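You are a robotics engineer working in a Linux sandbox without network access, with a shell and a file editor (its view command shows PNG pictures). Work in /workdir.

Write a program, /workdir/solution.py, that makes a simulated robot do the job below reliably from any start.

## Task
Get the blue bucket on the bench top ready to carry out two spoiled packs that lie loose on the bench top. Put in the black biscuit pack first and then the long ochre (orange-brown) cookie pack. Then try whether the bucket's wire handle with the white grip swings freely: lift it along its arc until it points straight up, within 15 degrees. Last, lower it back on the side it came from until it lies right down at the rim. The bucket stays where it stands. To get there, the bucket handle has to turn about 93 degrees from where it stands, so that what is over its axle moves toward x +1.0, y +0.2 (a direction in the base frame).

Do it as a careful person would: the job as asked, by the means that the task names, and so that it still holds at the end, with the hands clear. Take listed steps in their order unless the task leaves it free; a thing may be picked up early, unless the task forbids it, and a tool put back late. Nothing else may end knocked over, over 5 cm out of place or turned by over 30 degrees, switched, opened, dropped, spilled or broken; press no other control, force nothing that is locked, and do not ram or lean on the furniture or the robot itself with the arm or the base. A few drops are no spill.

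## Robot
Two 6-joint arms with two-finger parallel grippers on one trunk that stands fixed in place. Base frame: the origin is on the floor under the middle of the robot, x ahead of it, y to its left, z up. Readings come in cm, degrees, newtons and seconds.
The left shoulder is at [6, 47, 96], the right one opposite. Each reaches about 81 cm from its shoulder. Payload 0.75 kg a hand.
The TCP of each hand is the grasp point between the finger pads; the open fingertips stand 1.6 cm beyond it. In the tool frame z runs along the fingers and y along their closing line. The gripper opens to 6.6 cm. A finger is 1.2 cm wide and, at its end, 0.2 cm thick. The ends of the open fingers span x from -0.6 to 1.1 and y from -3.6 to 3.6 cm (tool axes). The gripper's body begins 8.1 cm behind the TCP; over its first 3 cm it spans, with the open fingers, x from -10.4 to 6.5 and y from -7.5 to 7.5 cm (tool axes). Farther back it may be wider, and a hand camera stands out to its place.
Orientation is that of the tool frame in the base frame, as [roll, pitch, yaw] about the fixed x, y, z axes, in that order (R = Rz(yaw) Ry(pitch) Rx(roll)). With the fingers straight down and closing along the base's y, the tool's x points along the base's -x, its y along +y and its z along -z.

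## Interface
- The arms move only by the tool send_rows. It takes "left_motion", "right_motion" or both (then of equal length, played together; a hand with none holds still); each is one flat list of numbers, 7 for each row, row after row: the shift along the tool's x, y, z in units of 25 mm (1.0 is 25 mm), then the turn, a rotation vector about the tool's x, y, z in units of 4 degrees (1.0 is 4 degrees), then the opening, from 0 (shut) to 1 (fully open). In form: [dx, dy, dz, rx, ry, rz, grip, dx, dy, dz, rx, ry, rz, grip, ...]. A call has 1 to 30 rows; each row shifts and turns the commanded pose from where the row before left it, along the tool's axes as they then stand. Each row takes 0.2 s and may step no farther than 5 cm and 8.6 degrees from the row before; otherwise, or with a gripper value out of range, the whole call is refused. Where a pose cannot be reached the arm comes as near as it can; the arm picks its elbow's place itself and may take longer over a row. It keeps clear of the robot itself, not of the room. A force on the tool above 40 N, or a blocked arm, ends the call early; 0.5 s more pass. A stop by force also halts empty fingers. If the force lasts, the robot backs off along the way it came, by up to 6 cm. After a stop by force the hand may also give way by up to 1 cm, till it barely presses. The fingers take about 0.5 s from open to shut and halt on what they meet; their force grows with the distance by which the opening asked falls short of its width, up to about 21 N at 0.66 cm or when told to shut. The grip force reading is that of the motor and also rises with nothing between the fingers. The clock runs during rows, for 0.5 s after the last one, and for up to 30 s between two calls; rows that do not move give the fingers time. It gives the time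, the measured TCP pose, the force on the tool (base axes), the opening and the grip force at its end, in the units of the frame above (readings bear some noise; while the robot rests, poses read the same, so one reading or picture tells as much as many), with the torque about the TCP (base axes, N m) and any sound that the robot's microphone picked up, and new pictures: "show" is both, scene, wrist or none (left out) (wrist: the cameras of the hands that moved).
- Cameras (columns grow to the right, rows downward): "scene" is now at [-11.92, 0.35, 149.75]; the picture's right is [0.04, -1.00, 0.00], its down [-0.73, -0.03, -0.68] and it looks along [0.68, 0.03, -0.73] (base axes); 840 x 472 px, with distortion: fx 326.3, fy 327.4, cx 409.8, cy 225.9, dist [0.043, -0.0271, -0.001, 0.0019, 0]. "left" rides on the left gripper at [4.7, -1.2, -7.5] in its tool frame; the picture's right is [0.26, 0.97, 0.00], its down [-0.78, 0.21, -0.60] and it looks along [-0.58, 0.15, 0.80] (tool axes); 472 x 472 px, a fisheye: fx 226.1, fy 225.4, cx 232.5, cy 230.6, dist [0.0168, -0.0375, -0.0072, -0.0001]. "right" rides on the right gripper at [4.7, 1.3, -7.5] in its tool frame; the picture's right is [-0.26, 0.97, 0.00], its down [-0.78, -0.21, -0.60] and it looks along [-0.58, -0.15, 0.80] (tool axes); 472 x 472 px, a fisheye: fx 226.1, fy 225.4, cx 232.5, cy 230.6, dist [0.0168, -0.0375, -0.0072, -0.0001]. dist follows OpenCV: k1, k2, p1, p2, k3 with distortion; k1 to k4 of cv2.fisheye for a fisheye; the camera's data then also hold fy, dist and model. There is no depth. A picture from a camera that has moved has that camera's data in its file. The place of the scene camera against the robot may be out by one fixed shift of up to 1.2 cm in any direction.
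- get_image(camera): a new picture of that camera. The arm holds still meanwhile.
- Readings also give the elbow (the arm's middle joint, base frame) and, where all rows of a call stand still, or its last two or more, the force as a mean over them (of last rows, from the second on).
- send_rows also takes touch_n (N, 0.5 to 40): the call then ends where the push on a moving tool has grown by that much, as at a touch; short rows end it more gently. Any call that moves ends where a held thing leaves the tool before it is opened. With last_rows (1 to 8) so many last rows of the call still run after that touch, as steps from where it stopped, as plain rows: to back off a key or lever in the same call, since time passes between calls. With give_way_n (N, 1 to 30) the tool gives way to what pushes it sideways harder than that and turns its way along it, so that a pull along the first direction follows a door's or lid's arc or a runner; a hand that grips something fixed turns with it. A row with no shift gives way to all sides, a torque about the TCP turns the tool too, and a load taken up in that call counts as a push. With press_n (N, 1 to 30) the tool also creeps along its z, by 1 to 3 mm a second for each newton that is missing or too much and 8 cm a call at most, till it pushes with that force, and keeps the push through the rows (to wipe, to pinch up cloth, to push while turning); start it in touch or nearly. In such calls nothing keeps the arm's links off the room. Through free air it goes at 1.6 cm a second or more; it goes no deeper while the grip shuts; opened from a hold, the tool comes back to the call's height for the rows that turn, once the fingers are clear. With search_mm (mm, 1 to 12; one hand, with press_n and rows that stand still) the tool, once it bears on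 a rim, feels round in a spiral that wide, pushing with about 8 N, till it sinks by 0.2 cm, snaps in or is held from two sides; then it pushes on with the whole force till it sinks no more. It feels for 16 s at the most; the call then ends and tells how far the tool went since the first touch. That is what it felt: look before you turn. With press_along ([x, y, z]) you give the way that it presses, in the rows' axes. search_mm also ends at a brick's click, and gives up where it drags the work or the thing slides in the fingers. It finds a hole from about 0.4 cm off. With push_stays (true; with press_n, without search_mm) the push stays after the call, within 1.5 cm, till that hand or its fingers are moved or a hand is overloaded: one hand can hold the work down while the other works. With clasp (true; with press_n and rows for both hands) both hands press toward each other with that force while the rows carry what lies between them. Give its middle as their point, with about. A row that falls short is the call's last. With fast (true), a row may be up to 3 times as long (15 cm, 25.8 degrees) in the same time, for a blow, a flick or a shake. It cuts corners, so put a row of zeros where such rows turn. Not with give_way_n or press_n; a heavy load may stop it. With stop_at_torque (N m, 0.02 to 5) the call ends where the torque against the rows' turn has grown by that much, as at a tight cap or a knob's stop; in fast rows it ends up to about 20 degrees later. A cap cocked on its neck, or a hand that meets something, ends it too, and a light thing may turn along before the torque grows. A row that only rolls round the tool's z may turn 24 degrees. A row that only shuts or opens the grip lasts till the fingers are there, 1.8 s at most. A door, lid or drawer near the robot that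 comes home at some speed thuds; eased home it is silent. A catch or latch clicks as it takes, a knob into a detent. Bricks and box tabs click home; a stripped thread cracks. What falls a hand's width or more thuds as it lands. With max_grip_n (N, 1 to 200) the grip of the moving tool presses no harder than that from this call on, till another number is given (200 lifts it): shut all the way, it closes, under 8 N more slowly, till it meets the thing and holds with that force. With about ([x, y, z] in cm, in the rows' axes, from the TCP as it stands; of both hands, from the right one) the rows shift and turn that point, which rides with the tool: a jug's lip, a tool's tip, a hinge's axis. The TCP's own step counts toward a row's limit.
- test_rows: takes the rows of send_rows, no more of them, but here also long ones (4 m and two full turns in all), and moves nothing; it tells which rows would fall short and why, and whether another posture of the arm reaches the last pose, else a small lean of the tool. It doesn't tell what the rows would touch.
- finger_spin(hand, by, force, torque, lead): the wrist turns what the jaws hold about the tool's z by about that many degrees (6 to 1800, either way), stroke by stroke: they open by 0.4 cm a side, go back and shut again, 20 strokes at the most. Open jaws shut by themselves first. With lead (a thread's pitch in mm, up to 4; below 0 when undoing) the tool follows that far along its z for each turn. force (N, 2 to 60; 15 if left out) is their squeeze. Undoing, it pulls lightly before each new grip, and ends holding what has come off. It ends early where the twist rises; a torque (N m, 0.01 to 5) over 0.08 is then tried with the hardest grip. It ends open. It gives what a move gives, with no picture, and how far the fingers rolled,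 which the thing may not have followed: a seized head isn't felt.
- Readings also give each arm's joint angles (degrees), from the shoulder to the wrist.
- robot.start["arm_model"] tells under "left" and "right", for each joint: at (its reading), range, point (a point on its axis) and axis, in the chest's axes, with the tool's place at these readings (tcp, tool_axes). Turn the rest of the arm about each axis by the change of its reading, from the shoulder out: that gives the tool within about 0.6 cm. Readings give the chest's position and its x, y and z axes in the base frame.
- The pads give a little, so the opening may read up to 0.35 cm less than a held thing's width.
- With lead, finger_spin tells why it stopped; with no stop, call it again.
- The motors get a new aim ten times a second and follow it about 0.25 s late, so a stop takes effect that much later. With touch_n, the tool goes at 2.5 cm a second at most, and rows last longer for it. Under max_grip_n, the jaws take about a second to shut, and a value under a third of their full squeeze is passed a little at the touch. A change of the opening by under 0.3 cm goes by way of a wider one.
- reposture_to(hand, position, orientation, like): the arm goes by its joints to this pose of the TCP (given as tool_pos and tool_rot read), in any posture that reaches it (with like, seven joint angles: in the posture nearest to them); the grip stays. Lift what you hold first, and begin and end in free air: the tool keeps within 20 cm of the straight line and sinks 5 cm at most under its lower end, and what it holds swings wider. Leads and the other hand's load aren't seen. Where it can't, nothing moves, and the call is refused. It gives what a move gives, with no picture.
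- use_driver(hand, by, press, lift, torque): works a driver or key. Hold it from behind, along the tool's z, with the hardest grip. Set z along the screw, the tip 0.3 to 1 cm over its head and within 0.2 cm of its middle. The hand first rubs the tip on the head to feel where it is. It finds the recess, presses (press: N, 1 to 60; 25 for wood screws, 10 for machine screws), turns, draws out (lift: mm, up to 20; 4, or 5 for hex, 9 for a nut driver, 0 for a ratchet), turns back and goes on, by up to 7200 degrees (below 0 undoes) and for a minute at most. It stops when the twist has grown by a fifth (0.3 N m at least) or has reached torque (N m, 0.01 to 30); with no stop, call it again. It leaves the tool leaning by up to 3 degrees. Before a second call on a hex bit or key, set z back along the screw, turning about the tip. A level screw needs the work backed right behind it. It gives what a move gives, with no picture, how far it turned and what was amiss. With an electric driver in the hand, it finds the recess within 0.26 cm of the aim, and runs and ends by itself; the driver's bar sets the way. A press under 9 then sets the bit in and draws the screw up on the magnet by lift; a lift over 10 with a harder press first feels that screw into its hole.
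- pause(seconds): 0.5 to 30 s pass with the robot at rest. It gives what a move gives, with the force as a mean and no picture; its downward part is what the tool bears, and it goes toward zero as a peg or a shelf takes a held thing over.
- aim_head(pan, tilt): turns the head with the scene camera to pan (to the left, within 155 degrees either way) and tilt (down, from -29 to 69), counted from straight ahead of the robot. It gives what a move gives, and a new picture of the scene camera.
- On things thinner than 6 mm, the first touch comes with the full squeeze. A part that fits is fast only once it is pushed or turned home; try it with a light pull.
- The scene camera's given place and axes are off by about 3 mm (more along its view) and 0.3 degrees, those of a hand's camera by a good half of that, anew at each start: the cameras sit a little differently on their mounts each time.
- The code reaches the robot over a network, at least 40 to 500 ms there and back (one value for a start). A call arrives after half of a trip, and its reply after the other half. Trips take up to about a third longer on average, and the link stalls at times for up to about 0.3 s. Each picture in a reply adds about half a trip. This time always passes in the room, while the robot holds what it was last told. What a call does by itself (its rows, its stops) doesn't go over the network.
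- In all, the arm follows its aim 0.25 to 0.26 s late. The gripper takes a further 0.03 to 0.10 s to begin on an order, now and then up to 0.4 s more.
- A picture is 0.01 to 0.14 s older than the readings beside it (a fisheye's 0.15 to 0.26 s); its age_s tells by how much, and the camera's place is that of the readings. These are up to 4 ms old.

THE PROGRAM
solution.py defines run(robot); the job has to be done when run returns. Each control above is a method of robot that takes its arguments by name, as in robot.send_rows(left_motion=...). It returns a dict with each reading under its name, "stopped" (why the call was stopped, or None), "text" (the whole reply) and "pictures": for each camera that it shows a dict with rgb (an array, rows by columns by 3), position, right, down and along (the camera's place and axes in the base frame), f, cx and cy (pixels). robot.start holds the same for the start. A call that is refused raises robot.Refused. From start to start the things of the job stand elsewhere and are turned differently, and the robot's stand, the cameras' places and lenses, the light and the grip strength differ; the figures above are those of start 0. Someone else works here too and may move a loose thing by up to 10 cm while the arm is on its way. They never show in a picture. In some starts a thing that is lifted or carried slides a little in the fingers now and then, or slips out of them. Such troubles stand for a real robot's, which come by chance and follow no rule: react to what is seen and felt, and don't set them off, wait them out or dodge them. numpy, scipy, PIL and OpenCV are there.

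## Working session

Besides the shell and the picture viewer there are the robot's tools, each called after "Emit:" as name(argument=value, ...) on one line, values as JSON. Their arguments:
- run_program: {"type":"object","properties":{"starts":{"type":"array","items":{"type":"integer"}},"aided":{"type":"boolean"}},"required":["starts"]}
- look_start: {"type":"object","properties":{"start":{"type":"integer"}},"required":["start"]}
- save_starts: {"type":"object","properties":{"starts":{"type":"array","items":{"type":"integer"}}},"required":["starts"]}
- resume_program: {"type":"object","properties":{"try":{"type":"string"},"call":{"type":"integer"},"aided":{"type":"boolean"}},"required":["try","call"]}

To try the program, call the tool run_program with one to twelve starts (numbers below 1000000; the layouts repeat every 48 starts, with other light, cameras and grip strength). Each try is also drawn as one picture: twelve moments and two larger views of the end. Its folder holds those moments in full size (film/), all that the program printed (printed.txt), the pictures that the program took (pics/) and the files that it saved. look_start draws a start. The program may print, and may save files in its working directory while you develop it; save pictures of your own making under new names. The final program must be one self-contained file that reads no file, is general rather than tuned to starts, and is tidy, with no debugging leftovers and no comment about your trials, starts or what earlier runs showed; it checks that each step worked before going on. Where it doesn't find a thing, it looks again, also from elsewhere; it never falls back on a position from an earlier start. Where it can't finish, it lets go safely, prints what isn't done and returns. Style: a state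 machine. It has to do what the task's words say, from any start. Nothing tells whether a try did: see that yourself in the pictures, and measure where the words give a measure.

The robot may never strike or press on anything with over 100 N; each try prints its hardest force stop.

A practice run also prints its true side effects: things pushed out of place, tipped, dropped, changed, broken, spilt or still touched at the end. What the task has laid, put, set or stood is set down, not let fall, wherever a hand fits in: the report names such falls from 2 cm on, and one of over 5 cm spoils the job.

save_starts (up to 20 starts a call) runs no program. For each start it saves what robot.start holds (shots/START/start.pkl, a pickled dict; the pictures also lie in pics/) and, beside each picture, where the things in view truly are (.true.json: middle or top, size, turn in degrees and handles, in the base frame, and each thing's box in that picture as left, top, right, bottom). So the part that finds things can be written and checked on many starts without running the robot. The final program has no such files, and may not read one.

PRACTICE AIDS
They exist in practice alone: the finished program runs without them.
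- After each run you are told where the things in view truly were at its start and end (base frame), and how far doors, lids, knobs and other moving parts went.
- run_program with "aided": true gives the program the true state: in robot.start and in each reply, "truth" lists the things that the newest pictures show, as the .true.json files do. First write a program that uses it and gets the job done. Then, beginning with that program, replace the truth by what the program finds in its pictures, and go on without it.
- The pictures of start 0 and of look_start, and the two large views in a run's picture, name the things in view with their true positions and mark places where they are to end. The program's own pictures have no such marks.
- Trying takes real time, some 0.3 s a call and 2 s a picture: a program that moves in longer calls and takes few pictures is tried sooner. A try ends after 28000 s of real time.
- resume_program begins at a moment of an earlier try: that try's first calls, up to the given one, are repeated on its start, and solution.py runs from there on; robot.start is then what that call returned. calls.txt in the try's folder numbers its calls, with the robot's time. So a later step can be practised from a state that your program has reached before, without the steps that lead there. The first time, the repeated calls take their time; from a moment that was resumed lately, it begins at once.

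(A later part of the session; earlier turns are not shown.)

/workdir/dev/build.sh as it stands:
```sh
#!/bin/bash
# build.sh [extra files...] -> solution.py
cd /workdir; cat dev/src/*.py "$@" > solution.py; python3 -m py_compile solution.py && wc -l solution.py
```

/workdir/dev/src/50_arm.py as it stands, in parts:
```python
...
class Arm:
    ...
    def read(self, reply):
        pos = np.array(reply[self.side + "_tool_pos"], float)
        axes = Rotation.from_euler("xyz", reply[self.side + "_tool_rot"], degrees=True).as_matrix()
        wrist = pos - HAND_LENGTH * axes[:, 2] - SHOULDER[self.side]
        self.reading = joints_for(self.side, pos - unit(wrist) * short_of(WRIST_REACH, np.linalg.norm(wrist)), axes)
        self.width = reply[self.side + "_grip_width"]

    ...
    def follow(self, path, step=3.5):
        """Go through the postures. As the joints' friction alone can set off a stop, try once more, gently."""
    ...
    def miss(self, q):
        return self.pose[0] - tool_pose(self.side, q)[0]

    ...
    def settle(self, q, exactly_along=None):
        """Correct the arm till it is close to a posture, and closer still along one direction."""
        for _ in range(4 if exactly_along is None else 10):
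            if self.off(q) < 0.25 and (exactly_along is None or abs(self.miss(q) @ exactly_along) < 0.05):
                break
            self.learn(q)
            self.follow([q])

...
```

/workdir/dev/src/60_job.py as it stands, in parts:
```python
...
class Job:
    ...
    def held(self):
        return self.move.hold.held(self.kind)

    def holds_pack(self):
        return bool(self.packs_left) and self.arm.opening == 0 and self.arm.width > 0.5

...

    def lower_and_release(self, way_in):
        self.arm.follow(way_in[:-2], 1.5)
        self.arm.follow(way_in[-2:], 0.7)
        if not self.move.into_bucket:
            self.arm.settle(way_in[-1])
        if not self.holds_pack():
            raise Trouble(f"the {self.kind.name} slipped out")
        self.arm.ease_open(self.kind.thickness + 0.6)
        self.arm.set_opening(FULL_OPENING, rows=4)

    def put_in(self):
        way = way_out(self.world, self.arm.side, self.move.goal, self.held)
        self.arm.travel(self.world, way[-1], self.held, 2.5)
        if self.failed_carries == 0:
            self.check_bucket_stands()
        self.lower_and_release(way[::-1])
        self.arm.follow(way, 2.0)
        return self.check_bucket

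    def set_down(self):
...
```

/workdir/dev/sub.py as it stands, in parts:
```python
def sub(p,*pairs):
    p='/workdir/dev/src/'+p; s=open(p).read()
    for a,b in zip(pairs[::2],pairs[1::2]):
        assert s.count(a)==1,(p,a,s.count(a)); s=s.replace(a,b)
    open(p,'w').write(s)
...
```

```bash
cd /workdir && cat dev/src/50_arm.py && cat dev/dbg.py && grep -n "def way_out" -A32 dev/src/40_plan.py
```

```text
# ---------------------------------------------------------------- moving the arms

STOP_LOW = np.array([-174.0, -100.0, 22.0, -174.0, 4.0, -174.0])
STOP_HIGH = np.array([174.0, 69.0, 175.0, 174.0, 125.0, 174.0])


class ForceStop(Trouble):
    """The robot ended a motion because of the force that it read."""


class Arm:
    """Takes an arm through true postures: it allows for the errors that the survey has found, and for friction."""

    def __init__(self, robot, side, survey):
        self.robot, self.side, self.survey = robot, side, survey
        self.read(robot.start)
        pos, angles = (np.round(robot.start[side + key]) for key in ("_tool_pos", "_tool_rot"))
        self.command = joints_for(side, pos, Rotation.from_euler("xyz", angles, degrees=True).as_matrix())
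        self.sense, self.trim = np.zeros(6), np.zeros(6)
        self.opening = FULL_OPENING if self.width > FULL_OPENING - 0.3 else self.width

    def read(self, reply):
        pos = np.array(reply[self.side + "_tool_pos"], float)
        axes = Rotation.from_euler("xyz", reply[self.side + "_tool_rot"], degrees=True).as_matrix()
        wrist = pos - HAND_LENGTH * axes[:, 2] - SHOULDER[self.side]
        self.reading = joints_for(self.side, pos - unit(wrist) * short_of(WRIST_REACH, np.linalg.norm(wrist)), axes)
        self.width = reply[self.side + "_grip_width"]

    def errors(self, q):
        return joint_errors(self.side, q, self.survey.state[Survey.JOINTS[self.side]])

    @property
    def posture(self):
        return self.reading + self.errors(self.reading)

    @property
    def pose(self):
        return tool_pose(self.side, self.posture)

    def send(self, commands, openings, **options):
        """One row for each commanded posture."""
        pos, axes = tool_pose(self.side, np.vstack([self.command, commands]))
        rows = np.column_stack([apply(inverse(axes[:-1]), np.diff(pos, axis=0)) / 2.5,
                                to_rotvec(inverse(axes[:-1]) @ axes[1:]) / 4, openings / FULL_OPENING])
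        try:
            reply = self.robot.send_rows(**{self.side + "_motion": rows.ravel().tolist()}, **options)
        except self.robot.Refused as refusal:
            raise Trouble(f"the {self.side} arm's rows were refused: {refusal}") from None
        self.read(reply)
        self.command = self.reading if reply["stopped"] else commands[-1]
        if reply["stopped"]:
            raise (ForceStop if "force" in reply["stopped"] else Trouble)(f"the {self.side} arm was {reply['stopped']}")

    def follow(self, path, step=3.5):
        """Go through the postures. As the joints' friction alone can set off a stop, try once more, gently."""
        path = np.vstack([self.posture, path])
        try:
            self.drive(path[1:], step)
        except ForceStop:
            legs = np.linalg.norm(between(path[:-1], path[1:], 30) - self.posture, axis=-1).min(-1)
            self.drive(path[legs.argmin() + 1:], min(step, 1.0))

    def drive(self, path, step):
        """Send the rows that lead through the postures, by at most step cm and twice as many degrees a row."""
        corners, dense = np.vstack([self.posture, path]), [self.command]
        for a, b in zip(corners, corners[1:]):
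            self.sense = np.where(np.abs(b - a) > 0.15, np.sign(b - a), self.sense)
            leg = between(a, b, int(np.abs(b - a).max()) + 2)[1:]
            leg = leg - self.errors(leg) + command_lead(self.side, leg, self.sense) + self.trim
            dense.append(np.clip(leg, STOP_LOW, STOP_HIGH))
        dense = np.vstack(dense)
        pos, axes = tool_pose(self.side, dense)
        effort = np.max([np.linalg.norm(np.diff(pos, axis=0), axis=1), np.abs(np.diff(dense, axis=0)).max(1) / 2.5,
                         np.linalg.norm(to_rotvec(inverse(axes[:-1]) @ axes[1:]), axis=1) / 2], 0)
        way = np.concatenate([[0], np.cumsum(effort + 1e-6)])
        ease = np.ones(int(way[-1] / step) + 2)
        ease[[0, -1]] = 0.5
        marks = np.cumsum(ease) / ease.sum() * way[-1]
        commands = np.column_stack([np.interp(marks, way, joint) for joint in dense.T])
        for batch in np.array_split(commands, (len(commands) + 29) // 30):
            self.send(batch, np.full(len(batch), self.opening))
        if self.off(corners[-1]) > 4.5:
            self.command = self.reading
            raise Trouble(f"the {self.side} arm did not get where it was sent")

    def miss(self, q):
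        return self.pose[0] - tool_pose(self.side, q)[0]

    def off(self, q):
        return np.linalg.norm(self.miss(q))

    def learn(self, q):
        """Lead the next commands by a share of what the joints have missed this posture by."""
        trim = self.trim + 0.7 * (q - self.posture)
        shift = np.linalg.norm(tool_pose(self.side, q + trim)[0] - tool_pose(self.side, q)[0])
        self.trim = trim / max(1.0, shift / 1.5, np.abs(trim).max() / 5)

    def settle(self, q, exactly_along=None):
        """Correct the arm till it is close to a posture, and closer still along one direction."""
        for _ in range(4 if exactly_along is None else 10):
            if self.off(q) < 0.25 and (exactly_along is None or abs(self.miss(q) @ exactly_along) < 0.05):
                break
            self.learn(q)
            self.follow([q])

    def creep(self, path):
        """Go through close postures one by one, and learn from each."""
        for q in path:
            self.follow([q], 1.5)
            self.learn(q)

    def travel(self, world, goal, held=None, step=3.5):
        """Go through the open to a posture, by way of the resting posture if there is no nearer way."""
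        for stops in ([self.posture, goal], [self.posture, HOME, goal]):
            legs = [plan_transit(world, self.side, a, b, self.opening, held) for a, b in zip(stops, stops[1:])]
            if all(leg is not None for leg in legs):
                self.trim = np.zeros(6)
                return self.follow(np.vstack([leg[1:] for leg in legs]), step)
        raise Trouble(f"there is no free way for the {self.side} arm")

    def set_opening(self, opening, rows=2, **options):
        openings = np.linspace(self.opening, opening, rows + 1)[1:]
        self.opening = opening
        self.send(np.tile(self.command, (rows, 1)), openings, **options)

    def shut(self, force):
        """Close the fingers, and tell the width of what they hold. A soft thing may pass for lost while it yields."""
        try:
            self.set_opening(0.0, max_grip_n=force)
        except Trouble:
            self.set_opening(0.0, max_grip_n=force)
        self.rest()
        return self.width

    def ease_open(self, opening):
        """Open so slowly that what is held slides down between the fingers."""
        self.opening = max(self.opening, self.width - 0.3)
        if opening > self.opening:
            self.set_opening(opening, rows=22)

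    def rest(self):
        self.read(self.robot.pause(seconds=0.5))

    def look(self):
        """A view of the hand's camera, once the arm is at rest."""
        self.rest()
        picture = self.robot.get_image(camera=self.side)["pictures"][self.side]
        return View.of_hand(self.side, picture, self.reading, max(self.width, self.opening))


# ---- dev only: log states, readings and views
import builtins, pickle, time
np.set_printoptions(precision=2, suppress=True, linewidth=190)
_LOG = dict(views=[], reads=[])
def log(*a):
    with open('log.txt', 'a') as f: builtins.print(*a, file=f)
def print(*a):
    builtins.print(*[str(x)[:110] for x in a]); log('>>', *a)
def _truth(J, tag):
    if 'truth' not in J.robot.start: return
    for cam in (J.arm.side,):
        T = J.robot.get_image(camera=cam).get('truth', [])
        o = [(t['name'][:6], t.get('now') if 'handle' in t['name'] else (t.get('centre'), t.get('top_z'), t.get('yaw'))) for t in T if any(k in t['name'] for k in ('bucket', 'biscuit pack', 'cookie pack')) and t.get('centre', [0, 0, 0])[1] > -60]
        log('      TRUE', tag, cam, *o)
def _wrap_state(name):
    old = getattr(Job, name)
    def f(self):
        t0 = time.process_time(); global _J; _J = self
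        try: return old(self)
        finally:
            A = self.arm; x = ''
            if name in ('locate', 'reach', 'seek') and self.pack is not None: x = (self.pack.centre[:2], int(self.pack.yaw), self.pack.flat)
            if name == 'choose' and self.move: x = (self.move.side, self.move.hold, round(float(self.move.price), 1), self.move.into_bucket)
            if name == 'check_bucket' and self.under: x = (self.under.centre[:2], int(self.under.yaw)); _truth(self, 'in')
            if name == 'plan_swing' and self.swing: x = (self.swing.side, self.swing.flip, self.swing.shape.round(), self.world.bucket)
            if name == 'calibrate': x = (self.survey.state[Survey.JOINTS[A.side]].round(1), self.survey.bucket)
            log(name, 't%.0f' % A.reply['t'], 'cpu%.0f' % (time.process_time() - t0), A.side[0], A.pose[0].round(1), 'w', A.width, x)
            pickle.dump(_LOG, open('dbg.pkl', 'wb'))
    f.__name__ = name; setattr(Job, name, f)
for _n in 'survey_bench calibrate locate seek choose reach grasp put_in set_down check_bucket plan_swing pinch pass_rim raise_handle lower_handle check_handle recover give_up leave_wire inspect aim_anew'.split():
    if hasattr(Job, _n): _wrap_state(_n)
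def _hook(owner, name, after):
    old = owner[name] if isinstance(owner, dict) else getattr(owner, name)
    def f(*a, **k):
        r = old(*a, **k); after(r, *a, **k); return r
    owner.__setitem__(name, f) if isinstance(owner, dict) else setattr(owner, name, f)
def _keep(tag, view, cam, **k):
    _LOG['views'].append(dict(tag=tag, name=view.name, cam=cam, opening=max(_J.arm.width, _J.arm.opening), raw=view.cam, posture=view.posture, bucket=(_J.survey.bucket.foot, _J.survey.bucket.yaw), carton=_J.world.carton if _J.world else None, **k))
def _p(p): return p and (p.kind.name[0], p.centre, p.axes)
_hook(globals(), 'pack_share', lambda r, p, v, c, w: (log('   share %.2f' % r), _keep('share', v, c, pack=_p(p), r=r)))
_hook(globals(), 'find_pack', lambda r, k, v, c, w, b=None: (_keep('find', v, c, kind=k.name[0], pack=_p(r), before=_p(b)), v.name != 'scene' and log('   seen', r and (r.centre[:2], int(r.yaw), r.flat))))
_hook(globals(), 'find_in_bucket', lambda r, k, v, c, b: _keep('peer', v, c, pack=_p(r)))
_hook(Arm, 'shut', lambda r, A, f: log('   shut', r, A.squeeze, A.pose[0]))
_hook(Survey, 'add', lambda r, S, v, **k: r or log('   view rejected', v.name))
_hook(Arm, 'read', lambda r, A, d: (setattr(A, 'reply', d), setattr(A, 'squeeze', d[A.side + '_finger_force']), _LOG['reads'].append((A.side, d['t'], A.reading, getattr(A, 'command', None), d[A.side + '_wrist_force'], d.get('stopped'), A.width)), d.get('stopped') and log('   STOP', A.reading.round(), d['stopped'][:90]), d.get('sound') and log('   sound', d['t'], d['sound'])))
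_hook(Job, 'tilt', lambda r, J: J.stage is not None and (np.linalg.norm(r - J.upright) > 1.5 or J.arm.off(J.wire_posture(J.stage)) > .55) and log('   stage', J.stage, 'tilt', (r - J.upright).round(1), 'err %.1f' % J.arm.off(J.wire_posture(J.stage)), 'w', J.arm.width, 'bite %.2f' % J.bite))
_hook(Job, 'pinch_at', lambda r, J, s: log('   pinch_at', s, r, 'bite %.2f' % J.bite, 'out %.2f' % (J.arm.miss(J.wire_posture(s)) @ J.swing.outward(J.world.bucket, s))))
_ease = Arm.ease_open
def _ease_open(A, o):
    log('   release at', A.pose[0], 'err', A.pose[0] - tool_pose(A.side, _J.move.goal)[0], 'w', A.width, 'planned COM', _J.held.moved_to(*A.pose).centre); _truth(_J, 'held'); _ease(A, o)
Arm.ease_open = _ease_open
180:def way_out(world, side, q, held):
181-    """Postures that draw the hand and its load out of the bucket. A stretched arm keeps straightening as it rises."""
182-    def lowest(p):
183-        return hand_points(side, p, FULL_OPENING, held)[..., 2].min(-1)
184-
185-    def cost(p):
186-        last = path[-1]
187-        bending = short_of(last[2] - 0.3, p[..., 2]) * (friction_force(side, last) > 32)
188-        return (3 * short_of(lowest(p), lowest(last) + 2.0) + tightness(bucket_gap(world, side, p, held)) + bending
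189-                + 0.01 * (((p - last) * (2, 1, 1, 1, 1, 0.6)) ** 2).sum(-1))
190-
191-    path = [q]
192-    while lowest(path[-1]) < RIM_Z + 4:
193-        if len(path) > 30:
194-            raise Trouble("there is no way between the bucket's floor and its mouth")
195-        path.append(search(cost, path[-1], (1, 3, 4, 3, 4, 4), rounds=10, count=60)[0])
196-    return np.array(path)
197-
198-
199-def grasp_paths(world, side, pos, axes):
200-    """Postures that come in to tool poses along the fingers, and that lift from there; and their least gap."""
201-    axes = axes[..., None, :, :]
202-    approach = joints_for(side, between(pos - APPROACH * axes[..., 0, :, 2], pos, 5), axes)
203-    lift = joints_for(side, between(pos, pos + 5 * UP, 3), axes)
204-    both = np.concatenate([approach, lift], -2)
205-    good = followable(both)
206-    gap = np.full(good.shape, -9.0)
207-    if good.any():
208-        gap[good] = free_gap(world, side, both[good]).min(-1)
209-    return approach, lift, gap
210-
211-
212-@dataclass(frozen=True, eq=False)
```

Emit:
resume_program(try="036_start62", call=86, aided=true)

```text
start 62: the program ran to its end; ended at 250 s after 10 calls; force stops 0; side effects: none; picture: runs/052_start62/film.png
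truly, at the start (base frame, cm): chocolate biscuit pack middle [40.8, -27.3, 88.7], turned -60.0 degrees; bucket middle [37.8, -1.5, 98.2], turned 84.0 degrees; cookie pack middle [40.3, 35.0, 88.3], turned 132.0 degrees; stock carton left flap middle [53.8, -37.0, 108.6], turned to 52.3 degrees (shut -90.0, open 60.0); clear key middle [64.0, 49.5, 93.3], slid to -0.0 (shut 0.0, open 0.3); print key middle [64.0, 54.5, 93.3], slid to -0.0 (shut 0.0, open 0.3); checked cloth middle [58.5, 29.4, 86.9], its own corners [[55.6, 28.6, 85.1], [61.9, 22.8, 85.3], [52.6, 27.1, 85.2], [56.0, 42.9, 85.5]], 17% lying open
truly, at the end (base frame, cm): chocolate biscuit pack middle [36.9, -4.9, 89.2]; bucket middle [37.1, -2.9, 98.2], turned 86.0 degrees; cookie pack middle [34.8, -1.6, 95.2]; stock carton left flap middle [53.8, -37.0, 108.6], turned to 52.3 degrees (shut -90.0, open 60.0); checked cloth middle [58.5, 29.4, 86.9], its own corners [[55.6, 28.6, 85.1], [61.9, 22.8, 85.3], [52.6, 27.1, 85.2], [56.0, 42.9, 85.5]], 17% lying open; stock carton back flap middle [77.0, -20.9, 110.1], turned to 38.2 degrees (shut -90.0, open 60.0)
truly, parts that move: stock carton left flap turns from -90 (shut) to 60 (open) degrees: 52.3 at the start, 52.3 to 52.3 on the way, 52.3 at the end; clear key slides from 0 (shut) to 3 (open) mm: -0 at the start, -0 to -0 on the way, -0 at the end; print key slides from 0 (shut) to 3 (open) mm: -0 at the start, -0 to -0 on the way, -0 at the end; stock carton back flap turns from -90 (shut) to 60 (open) degrees: 38.2 at the start, 38.2 to 38.2 on the way, 38.2 at the end; stock carton front flap turns from -90 (shut) to 60 (open) degrees: 55.4 at the start, 55.4 to 55.4 on the way, 55.4 at the end; station power switch turns from -12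 (shut) to 12 (open) degrees: 12 at the start, 12 to 12 on the way, 12 at the end; label roll lid turns from 0 (shut) to 93 (open) degrees: -0 at the start, -0 to -0 on the way, -0 at the end
held z96.1 2.6 ('cho', 36.5, -4.6, 89.1, 93.6) ('coo', 35.6, -0.9, 94.4, 100.4)
eased z97.7 2.6 ('cho', 36.8, -4.8, 89.2, 93.3) ('coo', 35.8, -1.2, 95.6, 102.2)
loose z98.1 5.08 ('cho', 36.9, -4.9, 89.2, 93.2) ('coo', 34.9, -1.5, 95.2, 101.7)
open z98.1 6.59 ('cho', 36.9, -4.9, 89.2, 93.2) ('coo', 34.8, -1.6, 95.2, 101.6)
out z104.6 6.59 ('cho', 36.9, -4.9, 89.2, 93.2) ('coo', 34.8, -1.6, 95.2, 101.6)
```

```bash
cd /workdir && python3 dev/mkrel.py 032_start10 1 0.7
```

```text
1906 solution.py
left call ['115'] miss [0.05, 0.0, 1.09]
```

Emit:
resume_program(try="032_start10", call=115, aided=true)

```text
start 10: the program ran to its end; ended at 317 s after 10 calls; force stops 0; side effects: none; picture: runs/053_start10/film.png
truly, at the start (base frame, cm): chocolate biscuit pack middle [55.6, -32.7, 88.7], turned -114.0 degrees; bucket middle [39.6, -5.2, 98.2], turned -163.0 degrees; cookie pack middle [44.3, 28.6, 88.3], turned -153.0 degrees; bucket handle middle [35.8, 7.5, 108.8], turned to 93.0 degrees (shut 93.0, open -93.0); stock carton left flap middle [58.8, -47.0, 108.6], turned to 52.3 degrees (shut -90.0, open 60.0)
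truly, at the end (base frame, cm): chocolate biscuit pack middle [41.1, -6.7, 89.1]; bucket middle [40.0, -6.0, 98.2], turned -163.0 degrees; cookie pack middle [42.6, -5.6, 95.8]; bucket handle middle [36.3, 6.7, 108.8], turned to 93.0 degrees (shut 93.0, open -93.0); stock carton left flap middle [58.8, -47.0, 108.6], turned to 52.3 degrees (shut -90.0, open 60.0); checked cloth middle [63.5, 19.4, 86.9], its own corners [[60.6, 18.6, 85.1], [66.9, 12.8, 85.3], [57.6, 17.1, 85.2], [61.0, 32.9, 85.5]], 17% lying open
truly, parts that move: bucket handle turns from 93 (shut) to -93 (open) degrees: 93 at the start, 93 to 93 on the way, 93 at the end; stock carton left flap turns from -90 (shut) to 60 (open) degrees: 52.3 at the start, 52.3 to 52.3 on the way, 52.3 at the end; clear key slides from 0 (shut) to 3 (open) mm: -0 at the start, -0 to -0 on the way, -0 at the end; print key slides from 0 (shut) to 3 (open) mm: -0 at the start, -0 to -0 on the way, -0 at the end; station power switch turns from -12 (shut) to 12 (open) degrees: 12 at the start, 12 to 12 on the way, 12 at the end; stock carton back flap turns from -90 (shut) to 60 (open) degrees: 38.2 at the start, 38.2 to 38.2 on the way, 38.2 at the end; stock carton front flap turns from -90 (shut) to 60 (open) degrees: 55.4 at the start, 55.4 to 55.4 on the way, 55.4 at the end; label roll lid turns from 0 (shut) to 93 (open) degrees: -0 at the start, -0 to -0 on the way, -0 at the end
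held z96.6 2.24 ('cho', 41.1, -6.2, 89.0, 93.1) ('coo', 42.7, -7.1, 94.7, 99.5)
eased z98.3 2.24 ('cho', 41.2, -6.7, 89.1, 93.0) ('coo', 42.9, -7.8, 95.7, 101.0)
loose z98.9 5.16 ('cho', 41.1, -6.7, 89.1, 93.0) ('coo', 42.6, -5.6, 95.8, 99.7)
open z98.9 6.59 ('cho', 41.1, -6.7, 89.1, 93.0) ('coo', 42.6, -5.6, 95.8, 99.7)
out z106.0 6.59 ('cho', 41.1, -6.7, 89.1, 93.0) ('coo', 42.6, -5.6, 95.8, 99.7)
```

```bash
cd /workdir && for d in runs/03[2568]_start*; do echo $d $(grep -A3 "release at" $d/log.txt | grep -E "release at|is in the bucket|set_down" | sed -E 's/ *release at \[[^]]*\] err (\[[^]]*\]) w ([0-9.]+) planned COM \[[^]]* ([0-9.]+) *\]/\1 w\2 z\3/; s/>> The (.....).*/\1;/; s/set_down.*/stage;/' | tr -s ' ' | tr '\n' ' '); done; sed -n 120,180p dev/src/40_plan.py
```

```text
runs/032_start10 [ 0.01 -0.04 0.01] w2.16 z88.81 stage; [ 0.12 -0.24 -0.27] w2.13 z89.61 black; [0.05 0. 1.09] w2.24 z93.12 ochre;
runs/032_start13 [-0. -0.31 -0.26] w2.1 z91.08 black; [-0.07 0.14 -0.12] w2.75 z88.23 stage; [ 0.78 -0.76 1.05] w2.33 z93.01 ochre;
runs/032_start16 [-0.05 -0.11 -0.28] w1.97 z92.24 black; [-0.12 -0.21 0.33] w2.81 z93.53 ochre;
runs/032_start22 [ 0. 0.2 -0.33] w2.06 z91.54 black; [0.37 0.65 0.29] w2.06 z93.93
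runs/032_start26 [ 0.03 -0.2 0.05] w2.02 z88.84 stage; [-0.27 0.06 -0.21] w2.13 z91.59 black; [-0.44 -0.04 0.44] w2.66 z93.51 ochre;
runs/032_start30 [ 0.04 -0.11 -0.05] w2.36 z88.74 stage; [-0.04 0.36 -0.29] w2.33 z89.98 black; [-0.04 0.21 0.66] w2.33 z92.59 ochre;
runs/035_start48 [-0.11 0. -0.21] w2.04 z91.57 black; [-0.18 -0.32 0.72] w2.59 z92.35 ochre;
runs/035_start52 [-0.1 -0.01 -0.51] w1.77 z91.35 black; [ 0.44 -0.46 0.04] w2.3 z93.21 ochre;
runs/035_start54 [ 0.03 -0.11 -0.13] w1.83 z91.6 black; [-0.21 0.19 -0.33] w2.67 z92.44 ochre;
runs/035_start55 [-0.1 -0.13 -0.26] w2.05 z91.17 black; [-0.13 -0.04 -0.13] w2.68 z93.69 ochre;
runs/035_start57 [-0.19 -0.1 -0.24] w2.09 z91.18 black; [-0.04 0.11 -0.18] w2.76 z88.17 stage; [-0.27 0.41 0.62] w2.43 z93.39 ochre;
runs/035_start62
runs/036_start62 [ 0.23 -0.07 -0.01] w2.06 z90.9 black; [-0.21 -0.45 1.32] w2.6 z93.26 ochre;
runs/036_start63 [-0.09 0.09 -0.15] w2.12 z88.65 stage; [-0.19 0. -0.2 ] w2.09 z91.53 black; [-0.23 -0.08 0.35] w2.7 z94.04 ochre;
runs/036_start66 [ 0. 0.15 -0.01] w2.06 z91.78 black; [-0.27 -0.37 1.08] w2.45 z93.45 ochre;
runs/036_start68 [ 0.36 -0.02 0.03] w2.04 z91.43 black; [0.37 0.12 1.13] w2.83 z94.23 ochre;
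runs/036_start72 [-0.05 -0.17 -0.25] w2.11 z91.08 black; [-0.2 -0.2 0.81] w2.5 z93.36 ochre;
runs/036_start73 [-0.05 -0.03 -0.15] w2.12 z91.93 black; [-0.12 0.16 0. ] w2.81 z88.35 stage; [-0.48 0.5 0.77] w2.4 z92.94 ochre;
runs/038_start50 [-0.25 0.01 -0.03] w2.06 z90.61 black; [-0.18 -0.23 0.66] w2.65 z92.57 ochre;
runs/038_start51 [ 0.03 -0.14 -0.22] w2.08 z90.73 black; [-0. -0.02 0.57] w2.72 z94.2 ochre;
runs/038_start53 [-0.07 -0.15 -0.2 ] w2.18 z91.53 black; [ 0.19 -0. 0.81] w2.43 z92.64 ochre;
runs/038_start60 [ 0.14 0.06 -0.07] w2.12 z90.43 black; [0.34 0.16 0.71] w2.67 z93.07 ochre;
runs/038_start65 [-0.01 0. -0.15] w2.36 z90.79 black; [-0.37 -0.32 0.77] w2.29 z92.71 ochre;
runs/038_start71 [ 0.05 -0.15 -0.36] w2.18 z91.49 black; [ 0.21 -0.13 1.02] w2.11 z92.82 ochre;

    def axes(self, lean):
        return turn(0, lean) @ turn(1, -90.0 - self.slope) @ turn(2, 180.0 * self.camera_down)

    def on_pack(self, kind, lean, flat):
        """The tool's pose in the pack's own axes."""
        return np.array([self.offset, 0, kind.grasp_height - kind.width / 2]), self.axes(lean)

    def tool_pose(self, kind, places, lean=0.0, flat=False):
        """For packs that rest at these places (x, y and the bearing of the end that is taken)."""
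        pack, (pos, axes) = Pack.resting(kind, 0, 0, 0, flat), self.on_pack(kind, lean, flat)
        yaw = turn(2, places[..., 2])
        return places * [1, 1, 0] + pack.centre + apply(yaw @ pack.axes, pos), yaw @ pack.axes @ axes

    def held(self, kind):
        return Pack.resting(kind, 0, 0, 0).seen_from(*self.tool_pose(kind, np.zeros(3)))


class Scoop(Hold):
    """A flat pack is wider than the fingers open. It is pinched across a long edge, and stood up by a quarter turn."""

    def on_pack(self, kind, lean, flat):
        axes = self.axes(lean / 4 - 45.0)
        lower_tip = np.array([self.offset, 0.3 - kind.thickness / 2, kind.width / 2 + (-0.3 if flat else 0.4)])
        return lower_tip - 1.6 * axes[..., 2] + FULL_OPENING / 2 * axes[..., 1] * np.sign(axes[..., 1:2, 1]), axes


HOLDS = (Hold(0, 90), Hold(1, 65), Hold(1.5, 45), Hold(2.5, 70), Hold(2.5, 70, False), Hold(3.5, 75, False),
         Hold(3.5, 75), Hold(4, 62), Hold(4.5, 50), Hold(5, 40))
# More ways to take a pack that is only to be stood elsewhere, for where there is little room.
SPARE_HOLDS = tuple(Hold(offset, slope, camera_down) for offset in (1, 3, 5) for slope in (25, 50, 68, 85, 100, 118)
                    for camera_down in (True, False))
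SCOOPS = tuple(Scoop(0, slope, camera_down) for slope in (50, 70, 90, 110, 130) for camera_down in (True, False))


def deepest_posture(world, side, held, under=None):
    """The posture in which to let go of a pack in the bucket, across a pack that lies there; and its cost.

    That is how far its middle may then sink, and more where the pack stands steeply or the arm has little room.
    """
    def cost(q):
        pos, axes = tool_pose(side, q)
        load, length = carried(held.outline(), pos, axes), axes @ held.axes[:, 0]
        sinking = load[..., 2].mean(-1) - FLOOR_Z - held.kind.thickness / 2
        price = (5 * short_of(load[..., 2].min(-1), FLOOR_Z - 0.3) + 12 * short_of(0.64, np.abs(length[..., 2]))
                 + tightness(bucket_gap(world, side, q, held)) + 0.3 * short_of(q[..., 2], JOINT_LOW[2] + 4))
        if under is not None:
            across = np.abs(wrap(bearing(length) - under.yaw, 180))
            sinking = np.maximum(sinking - under.kind.thickness, 0.5 * sinking - 2) + 0.15 * short_of(across, 60)
            price += 5 * short_of(under.box.distance(load).min(-1), -0.6) + 0.75 * under.kind.thickness
        return price + sinking

    toward = unit((world.bucket.foot - SHOULDER[side]) * [1, 1, 0])
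    reach = min(np.linalg.norm((world.bucket.foot - SHOULDER[side])[:2]) - 6, 54)
    axes = turn(2, bearing(toward)) @ turn(1, 160.0)
    guess = joints_for(side, SHOULDER[side] + reach * toward + 24 * UP + HAND_LENGTH * axes[:, 2], axes)
    found = [search(cost, np.append(guess[:5], twist), (2, 4, 6, 8, 8, 25), rounds=30) for twist in (0, -110, 110)]
    return min(found, key=lambda f: f[1])


def way_out(world, side, q, held):
```

```bash
cd /workdir && cat > /tmp/ed.py <<'EOF'
exec(open('/workdir/dev/sub.py').read())
sub('60_job.py','''    def lower_and_release(self, way_in):
        self.arm.follow(way_in[:-2], 1.5)
        self.arm.follow(way_in[-2:], 0.7)
        if not self.move.into_bucket:
            self.arm.settle(way_in[-1])
        if not self.holds_pack():
''','''    def lower(self, way_in):
        self.arm.follow(way_in[:-2], 1.5)
        self.arm.follow(way_in[-2:], 0.7)

    def release(self):
        if not self.holds_pack():
''','''        self.lower_and_release(way[::-1])
        self.arm.follow(way, 2.0)
        return self.check_bucket
''','''        self.lower(way[::-1])
        # A pack that is pressed onto something would spring away as the fingers open, and could catch on them.
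        pressed = min(self.arm.miss(way[0])[2], 1.6)
        if pressed > 0.3:
            self.arm.follow([way[0] + pressed * (way[1] - way[0])], 0.7)
        self.release()
        self.arm.follow(way[2:6], 0.7)
        self.arm.follow(way[5:], 2.0)
        return self.check_bucket
''','''        self.lower_and_release(way[::-1])
        pack = self.held.moved_to''','''        self.lower(way[::-1])
        self.arm.settle(goal)
        self.release()
        pack = self.held.moved_to''')
EOF
python3 /tmp/ed.py && cat dev/sub.py && grep -n "def put_in" -B14 -A34 dev/src/60_job.py && dev/build.sh dev/dbg.py
```

```text
def sub(p,*pairs):
    p='/workdir/dev/src/'+p; s=open(p).read()
    for a,b in zip(pairs[::2],pairs[1::2]):
        assert s.count(a)==1,(p,a,s.count(a)); s=s.replace(a,b)
    open(p,'w').write(s)
def cut(p,a,b,new):
    p='/workdir/dev/src/'+p; s=open(p).read(); i=s.index(a); j=s.index(b,i) if b else len(s); open(p,'w').write(s[:i]+new+s[j:])
228-        if not self.holds_pack():
229-            raise Trouble(f"the {self.kind.name} slipped out")
230-        return self.put_in if self.move.into_bucket else self.set_down
231-
232-    def lower(self, way_in):
233-        self.arm.follow(way_in[:-2], 1.5)
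234-        self.arm.follow(way_in[-2:], 0.7)
235-
236-    def release(self):
237-        if not self.holds_pack():
238-            raise Trouble(f"the {self.kind.name} slipped out")
239-        self.arm.ease_open(self.kind.thickness + 0.6)
240-        self.arm.set_opening(FULL_OPENING, rows=4)
241-
242:    def put_in(self):
243-        way = way_out(self.world, self.arm.side, self.move.goal, self.held)
244-        self.arm.travel(self.world, way[-1], self.held, 2.5)
245-        if self.failed_carries == 0:
246-            self.check_bucket_stands()
247-        self.lower(way[::-1])
248-        # A pack that is pressed onto something would spring away as the fingers open, and could catch on them.
249-        pressed = min(self.arm.miss(way[0])[2], 1.6)
250-        if pressed > 0.3:
251-            self.arm.follow([way[0] + pressed * (way[1] - way[0])], 0.7)
252-        self.release()
253-        self.arm.follow(way[2:6], 0.7)
254-        self.arm.follow(way[5:], 2.0)
255-        return self.check_bucket
256-
257-    def set_down(self):
258-        """Stand the pack on the bench, where it can be taken in a better way."""
259-        side, goal = self.arm.side, self.move.goal
260-        way = straight(side, goal, 5 * UP)
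261-        self.stagings += 1
262-        self.arm.travel(self.world, way[-1], self.held, 2.5)
263-        self.lower(way[::-1])
264-        self.arm.settle(goal)
265-        self.release()
266-        pack = self.held.moved_to(*tool_pose(side, goal))
267-        self.note_pack(Pack.resting(self.kind, *pack.centre[:2], pack.yaw))
268-        self.arm.follow(straight(side, goal, -APPROACH * tool_pose(side, goal)[1][:, 2]), 1.5)
269-        return self.choose if self.troubles < MOST_TROUBLES else self.give_up
270-
271-    def check_bucket(self):
272-        self.under = self.peer(self.kind) or self.under
273-        if self.under is None or self.under.kind is not self.kind:
274-            raise Trouble(f"the {self.kind.name} is not in the bucket")
275-        print(f"The {self.kind.name} is in the bucket.")
276-        self.world = self.world.without(self.packs_left.pop(0))
1952 solution.py
```

Emit:
run_program(starts=[75,76,79,80,81,83])

```text
start 75: the program ran to its end; ended at 417 s after 164 calls; force stops 0; side effects: none; picture: runs/054_start75/film.png
truly, at the start (base frame, cm): chocolate biscuit pack middle [30.9, -18.3, 88.7], turned -168.0 degrees; bucket middle [35.2, 3.1, 98.2], turned 2.0 degrees; cookie pack middle [36.0, 50.4, 88.3], turned 47.0 degrees; bucket handle middle [35.6, -10.2, 108.8], turned to 93.0 degrees (shut 93.0, open -93.0); stock carton left flap middle [53.8, -32.0, 108.6], turned to 52.3 degrees (shut -90.0, open 60.0); clear key middle [64.0, 54.5, 93.3], slid to -0.0 (shut 0.0, open 0.3); checked cloth middle [58.5, 34.4, 86.9], its own corners [[55.6, 33.6, 85.1], [61.9, 27.8, 85.3], [52.6, 32.1, 85.2], [56.0, 47.9, 85.5]], 17% lying open; print key middle [64.0, 59.5, 93.3], slid to -0.0 (shut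 0.0, open 0.3); cookie pack middle [63.9, -73.3, 109.2], turned -93.0 degrees
truly, at the end (base frame, cm): chocolate biscuit pack middle [35.7, 3.2, 89.1]; bucket middle [35.2, 3.3, 98.2], turned 1.0 degrees; cookie pack middle [36.9, 0.2, 95.4]; bucket handle middle [35.4, -10.0, 108.8], turned to 93.0 degrees (shut 93.0, open -93.0); stock carton left flap middle [53.8, -32.0, 108.6], turned to 52.3 degrees (shut -90.0, open 60.0); clear key middle [64.0, 54.5, 93.3], slid to -0.0 (shut 0.0, open 0.3); checked cloth middle [58.5, 34.4, 86.9], its own corners [[55.6, 33.6, 85.1], [61.9, 27.8, 85.3], [52.6, 32.1, 85.2], [56.0, 47.9, 85.5]], 17% lying open; print key middle [64.0, 59.5, 93.3], slid to -0.0 (shut 0.0, open 0.3); cookie pack middle [63.9, -73.3, 109.2], turned -93.0 degrees
truly, parts that move: bucket handle turns from 93 (shut) to -93 (open) degrees: 93 at the start, 5 to 93 on the way, 93 at the end; stock carton left flap turns from -90 (shut) to 60 (open) degrees: 52.3 at the start, 52.3 to 52.3 on the way, 52.3 at the end; clear key slides from 0 (shut) to 3 (open) mm: -0 at the start, -0 to -0 on the way, -0 at the end; print key slides from 0 (shut) to 3 (open) mm: -0 at the start, -0 to -0 on the way, -0 at the end; station power switch turns from -12 (shut) to 12 (open) degrees: 12 at the start, 12 to 12 on the way, 12 at the end; stock carton back flap turns from -90 (shut) to 60 (open) degrees: 38.2 at the start, 38.2 to 38.2 on the way, 38.2 at the end; stock carton front flap turns from -90 (shut) to 60 (open) degrees: 55.4 at the start, 55.4 to 55.4 on the way, 55.4 at the end; label roll lid turns from 0 (shut) to 93 (open) degrees: -0 at the start, -0 to -0 on the way, -0 at the end
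The black biscuit pack is in the bucket.
The ochre cookie pack is in the bucket.
The handle swings up freely.
The handle lies at the rim again. All is done.

start 76: the program ran to its end; ended at 408 s after 158 calls; force stops 0; side effects: none; picture: runs/054_start76/film.png
truly, at the start (base frame, cm): chocolate biscuit pack middle [45.0, -24.7, 88.7], turned -35.0 degrees; bucket middle [34.8, 8.7, 98.2], turned 170.0 degrees; cookie pack middle [34.7, 42.0, 88.3], turned -118.0 degrees; bucket handle middle [37.1, 21.8, 108.8], turned to 93.0 degrees (shut 93.0, open -93.0); stock carton left flap middle [53.8, -37.0, 108.6], turned to 52.3 degrees (shut -90.0, open 60.0); clear key middle [64.0, 49.5, 93.3], slid to -0.0 (shut 0.0, open 0.3); print key middle [64.0, 54.5, 93.3], slid to -0.0 (shut 0.0, open 0.3); checked cloth middle [58.5, 29.4, 86.9], its own corners [[55.6, 28.6, 85.1], [61.9, 22.8, 85.3], [52.6, 27.1, 85.2], [56.0, 42.9, 85.5]], 17% lying open
truly, at the end (base frame, cm): bucket middle [34.8, 8.7, 98.2], turned 171.0 degrees; cookie pack middle [35.2, 7.9, 95.3]; bucket handle middle [37.0, 21.7, 108.8], turned to 93.0 degrees (shut 93.0, open -93.0); stock carton left flap middle [53.8, -37.0, 108.6], turned to 52.3 degrees (shut -90.0, open 60.0); clear key middle [64.0, 49.5, 93.3], slid to -0.0 (shut 0.0, open 0.3); print key middle [64.0, 54.5, 93.3], slid to -0.0 (shut 0.0, open 0.3); checked cloth middle [58.5, 29.4, 86.9], its own corners [[55.6, 28.6, 85.1], [61.9, 22.8, 85.3], [52.6, 27.1, 85.2], [56.0, 42.9, 85.5]], 17% lying open
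truly, parts that move: bucket handle turns from 93 (shut) to -93 (open) degrees: 93 at the start, 4.8 to 93 on the way, 93 at the end; stock carton left flap turns from -90 (shut) to 60 (open) degrees: 52.3 at the start, 52.3 to 52.3 on the way, 52.3 at the end; clear key slides from 0 (shut) to 3 (open) mm: -0 at the start, -0 to -0 on the way, -0 at the end; print key slides from 0 (shut) to 3 (open) mm: -0 at the start, -0 to -0 on the way, -0 at the end; station power switch turns from -12 (shut) to 12 (open) degrees: 12 at the start, 12 to 12 on the way, 12 at the end; stock carton back flap turns from -90 (shut) to 60 (open) degrees: 38.2 at the start, 38.2 to 38.2 on the way, 38.2 at the end; stock carton front flap turns from -90 (shut) to 60 (open) degrees: 55.4 at the start, 55.4 to 55.4 on the way, 55.4 at the end
The black biscuit pack is in the bucket.
The ochre cookie pack is in the bucket.
The handle swings up freely.
The handle lies at the rim again. All is done.

start 79: the program ran to its end; ended at 497 s after 230 calls; force stops 0; side effects: none; picture: runs/054_start79/film.png
truly, at the start (base frame, cm): chocolate biscuit pack middle [29.8, -29.1, 88.7], turned 87.0 degrees; bucket middle [51.1, 8.6, 98.2], turned 100.0 degrees; cookie pack middle [33.3, 48.3, 88.3], turned 104.0 degrees; stock carton left flap middle [53.8, -32.0, 108.6], turned to 52.3 degrees (shut -90.0, open 60.0); clear key middle [64.0, 54.5, 93.3], slid to -0.0 (shut 0.0, open 0.3); checked cloth middle [58.5, 34.4, 86.9], its own corners [[55.6, 33.6, 85.1], [61.9, 27.8, 85.3], [52.6, 32.1, 85.2], [56.0, 47.9, 85.5]], 17% lying open; print key middle [64.0, 59.5, 93.3], slid to -0.0 (shut 0.0, open 0.3); cookie pack middle [63.9, -73.3, 109.2],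 turned -93.0 degrees
truly, at the end (base frame, cm): bucket middle [50.9, 8.7, 98.2], turned 101.0 degrees; cookie pack middle [48.9, 7.9, 95.0]; bucket handle middle [63.9, 11.3, 108.8], turned to 93.0 degrees (shut 93.0, open -93.0); stock carton left flap middle [53.8, -32.0, 108.6], turned to 52.3 degrees (shut -90.0, open 60.0); clear key middle [64.0, 54.5, 93.3], slid to -0.0 (shut 0.0, open 0.3); print key middle [64.0, 59.5, 93.3], slid to -0.0 (shut 0.0, open 0.3); checked cloth middle [58.5, 34.4, 86.9], its own corners [[55.6, 33.6, 85.1], [61.9, 27.8, 85.3], [52.6, 32.1, 85.2], [56.0, 47.9, 85.5]], 17% lying open; cookie pack middle [63.9, -73.3, 109.2], turned -93.0 degrees
truly, parts that move: stock carton left flap turns from -90 (shut) to 60 (open) degrees: 52.3 at the start, 52.3 to 52.3 on the way, 52.3 at the end; clear key slides from 0 (shut) to 3 (open) mm: -0 at the start, -0 to -0 on the way, -0 at the end; print key slides from 0 (shut) to 3 (open) mm: -0 at the start, -0 to -0 on the way, -0 at the end; station power switch turns from -12 (shut) to 12 (open) degrees: 12 at the start, 12 to 12 on the way, 12 at the end; bucket handle turns from 93 (shut) to -93 (open) degrees: 93 at the start, 4.1 to 93 on the way, 93 at the end; stock carton back flap turns from -90 (shut) to 60 (open) degrees: 38.2 at the start, 38.2 to 38.2 on the way, 38.2 at the end; stock carton front flap turns from -90 (shut) to 60 (open) degrees: 55.4 at the start, 55.4 to 55.4 on the way, 55.4 at the end; spray bottle trigger turns from 0 (shut) to 20 (open) degrees: -0 at the start, -0 to -0 on the way, -0 at the end
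The black biscuit pack is in the bucket.
The ochre cookie pack is in the bucket.
The handle swings up freely.
The handle lies at the rim again. All is done.

start 80: the program ran to its end; ended at 474 s after 186 calls; force stops 0; side effects: none; picture: runs/054_start80/film.png
truly, at the start (base frame, cm): chocolate biscuit pack middle [33.8, -24.0, 88.7], turned -123.0 degrees; bucket middle [36.7, 6.5, 98.2], turned 115.0 degrees; cookie pack middle [39.5, 35.6, 88.3], turned -128.0 degrees; bucket handle middle [48.8, 12.0, 108.8], turned to 93.0 degrees (shut 93.0, open -93.0); stock carton left flap middle [53.8, -32.0, 108.6], turned to 52.3 degrees (shut -90.0, open 60.0); clear key middle [64.0, 54.5, 93.3], slid to -0.0 (shut 0.0, open 0.3); checked cloth middle [58.5, 34.4, 86.9], its own corners [[55.6, 33.6, 85.1], [61.9, 27.8, 85.3], [52.6, 32.1, 85.2], [56.0, 47.9, 85.5]], 17% lying open; print key middle [64.0, 59.5, 93.3], slid to -0.0 (shut 0.0, open 0.3); cookie pack middle [63.9, -73.3, 109.2], turned -93.0 degrees
truly, at the end (base frame, cm): bucket middle [36.5, 6.5, 98.2], turned 117.0 degrees; cookie pack middle [39.2, 4.5, 91.7]; bucket handle middle [48.3, 12.5, 108.8], turned to 93.0 degrees (shut 93.0, open -93.0); stock carton left flap middle [53.8, -32.0, 108.6], turned to 52.3 degrees (shut -90.0, open 60.0); clear key middle [64.0, 54.5, 93.3], slid to -0.0 (shut 0.0, open 0.3); print key middle [64.0, 59.5, 93.3], slid to -0.0 (shut 0.0, open 0.3); checked cloth middle [58.5, 34.4, 86.9], its own corners [[55.6, 33.6, 85.1], [61.9, 27.8, 85.3], [52.6, 32.1, 85.2], [56.0, 47.9, 85.5]], 17% lying open; cookie pack middle [63.9, -73.3, 109.2], turned -93.0 degrees
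truly, parts that move: bucket handle turns from 93 (shut) to -93 (open) degrees: 93 at the start, 4.8 to 93 on the way, 93 at the end; stock carton left flap turns from -90 (shut) to 60 (open) degrees: 52.3 at the start, 52.3 to 52.3 on the way, 52.3 at the end; clear key slides from 0 (shut) to 3 (open) mm: -0 at the start, -0 to -0 on the way, -0 at the end; print key slides from 0 (shut) to 3 (open) mm: -0 at the start, -0 to -0 on the way, -0 at the end; station power switch turns from -12 (shut) to 12 (open) degrees: 12 at the start, 12 to 12 on the way, 12 at the end; label roll lid turns from 0 (shut) to 93 (open) degrees: -0 at the start, -0 to -0 on the way, -0 at the end; stock carton back flap turns from -90 (shut) to 60 (open) degrees: 38.2 at the start, 38.2 to 38.2 on the way, 38.2 at the end; spray bottle trigger turns from 0 (shut) to 20 (open) degrees: -0 at the start, -0 to -0 on the way, -0 at the end
The black biscuit pack is in the bucket.
Trouble in grasp: the ochre cookie pack is not between the fingers
The ochre cookie pack is in the bucket.
The handle swings up freely.
The handle lies at the rim again. All is done.

start 81: the program ran to its end; ended at 444 s after 198 calls; force stops 0; side effects: none; picture: runs/054_start81/film.png
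truly, at the start (base frame, cm): chocolate biscuit pack middle [41.6, -38.8, 88.7], turned -117.0 degrees; bucket middle [42.1, -5.9, 98.2], turned -93.0 degrees; cookie pack middle [37.6, 27.7, 88.3], turned 61.0 degrees; bucket handle middle [28.8, -5.2, 108.8], turned to 93.0 degrees (shut 93.0, open -93.0); stock carton left flap middle [58.8, -42.0, 108.6], turned to 52.3 degrees (shut -90.0, open 60.0)
truly, at the end (base frame, cm): chocolate biscuit pack middle [43.0, -6.0, 89.1]; bucket middle [42.4, -6.0, 98.2], turned -91.0 degrees; cookie pack middle [41.6, -7.5, 95.9]; bucket handle middle [29.1, -5.7, 108.8], turned to 93.0 degrees (shut 93.0, open -93.0); stock carton left flap middle [58.8, -42.0, 108.6], turned to 52.3 degrees (shut -90.0, open 60.0); print key middle [69.0, 49.5, 93.3], slid to -0.0 (shut 0.0, open 0.3); clear key middle [69.0, 44.5, 93.3], slid to -0.0 (shut 0.0, open 0.3)
truly, parts that move: bucket handle turns from 93 (shut) to -93 (open) degrees: 93 at the start, 4.7 to 93 on the way, 93 at the end; stock carton left flap turns from -90 (shut) to 60 (open) degrees: 52.3 at the start, 52.3 to 52.3 on the way, 52.3 at the end; clear key slides from 0 (shut) to 3 (open) mm: -0 at the start, -0 to -0 on the way, -0 at the end; print key slides from 0 (shut) to 3 (open) mm: -0 at the start, -0 to -0 on the way, -0 at the end; stock carton back flap turns from -90 (shut) to 60 (open) degrees: 38.2 at the start, 38.2 to 38.2 on the way, 38.2 at the end; station power switch turns from -12 (shut) to 12 (open) degrees: 12 at the start, 12 to 12 on the way, 12 at the end; label roll lid turns from 0 (shut) to 93 (open) degrees: -0 at the start, -0 to -0 on the way, -0 at the end
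Trouble in grasp: the black biscuit pack is not between the fingers
The black biscuit pack is in the bucket.
The ochre cookie pack is in the bucket.
The handle swings up freely.
The handle lies at the rim again. All is done.

start 83: the program ran to its end; ended at 481 s after 189 calls; force stops 0; side effects: none; picture: runs/054_start83/film.png
truly, at the start (base frame, cm): chocolate biscuit pack middle [37.2, -37.3, 88.7], turned -38.0 degrees; bucket middle [51.0, -4.7, 98.2], turned 168.0 degrees; cookie pack middle [30.5, 38.5, 88.3], turned -10.0 degrees; bucket handle middle [53.7, 8.3, 108.8], turned to 93.0 degrees (shut 93.0, open -93.0); stock carton left flap middle [53.8, -42.0, 108.6], turned to 52.3 degrees (shut -90.0, open 60.0); print key middle [64.0, 49.5, 93.3], slid to -0.0 (shut 0.0, open 0.3); clear key middle [64.0, 44.5, 93.3], slid to -0.0 (shut 0.0, open 0.3)
truly, at the end (base frame, cm): bucket middle [51.0, -4.6, 98.2], turned 169.0 degrees; bucket handle middle [53.5, 8.5, 108.8], turned to 93.0 degrees (shut 93.0, open -93.0); stock carton left flap middle [53.8, -42.0, 108.6], turned to 52.3 degrees (shut -90.0, open 60.0); print key middle [64.0, 49.5, 93.3], slid to -0.0 (shut 0.0, open 0.3); clear key middle [64.0, 44.5, 93.3], slid to -0.0 (shut 0.0, open 0.3)
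truly, parts that move: bucket handle turns from 93 (shut) to -93 (open) degrees: 93 at the start, 5.6 to 93 on the way, 93 at the end; stock carton left flap turns from -90 (shut) to 60 (open) degrees: 52.3 at the start, 52.3 to 52.3 on the way, 52.3 at the end; print key slides from 0 (shut) to 3 (open) mm: -0 at the start, -0 to -0 on the way, -0 at the end; clear key slides from 0 (shut) to 3 (open) mm: -0 at the start, -0 to -0 on the way, -0 at the end; station power switch turns from -12 (shut) to 12 (open) degrees: 12 at the start, 12 to 12 on the way, 12 at the end; stock carton back flap turns from -90 (shut) to 60 (open) degrees: 38.2 at the start, 38.2 to 38.2 on the way, 38.2 at the end; stock carton front flap turns from -90 (shut) to 60 (open) degrees: 55.4 at the start, 55.4 to 55.4 on the way, 55.4 at the end
The black biscuit pack is in the bucket.
The ochre cookie pack is in the bucket.
The handle swings up freely.
The handle lies at the rim again. All is done.
```

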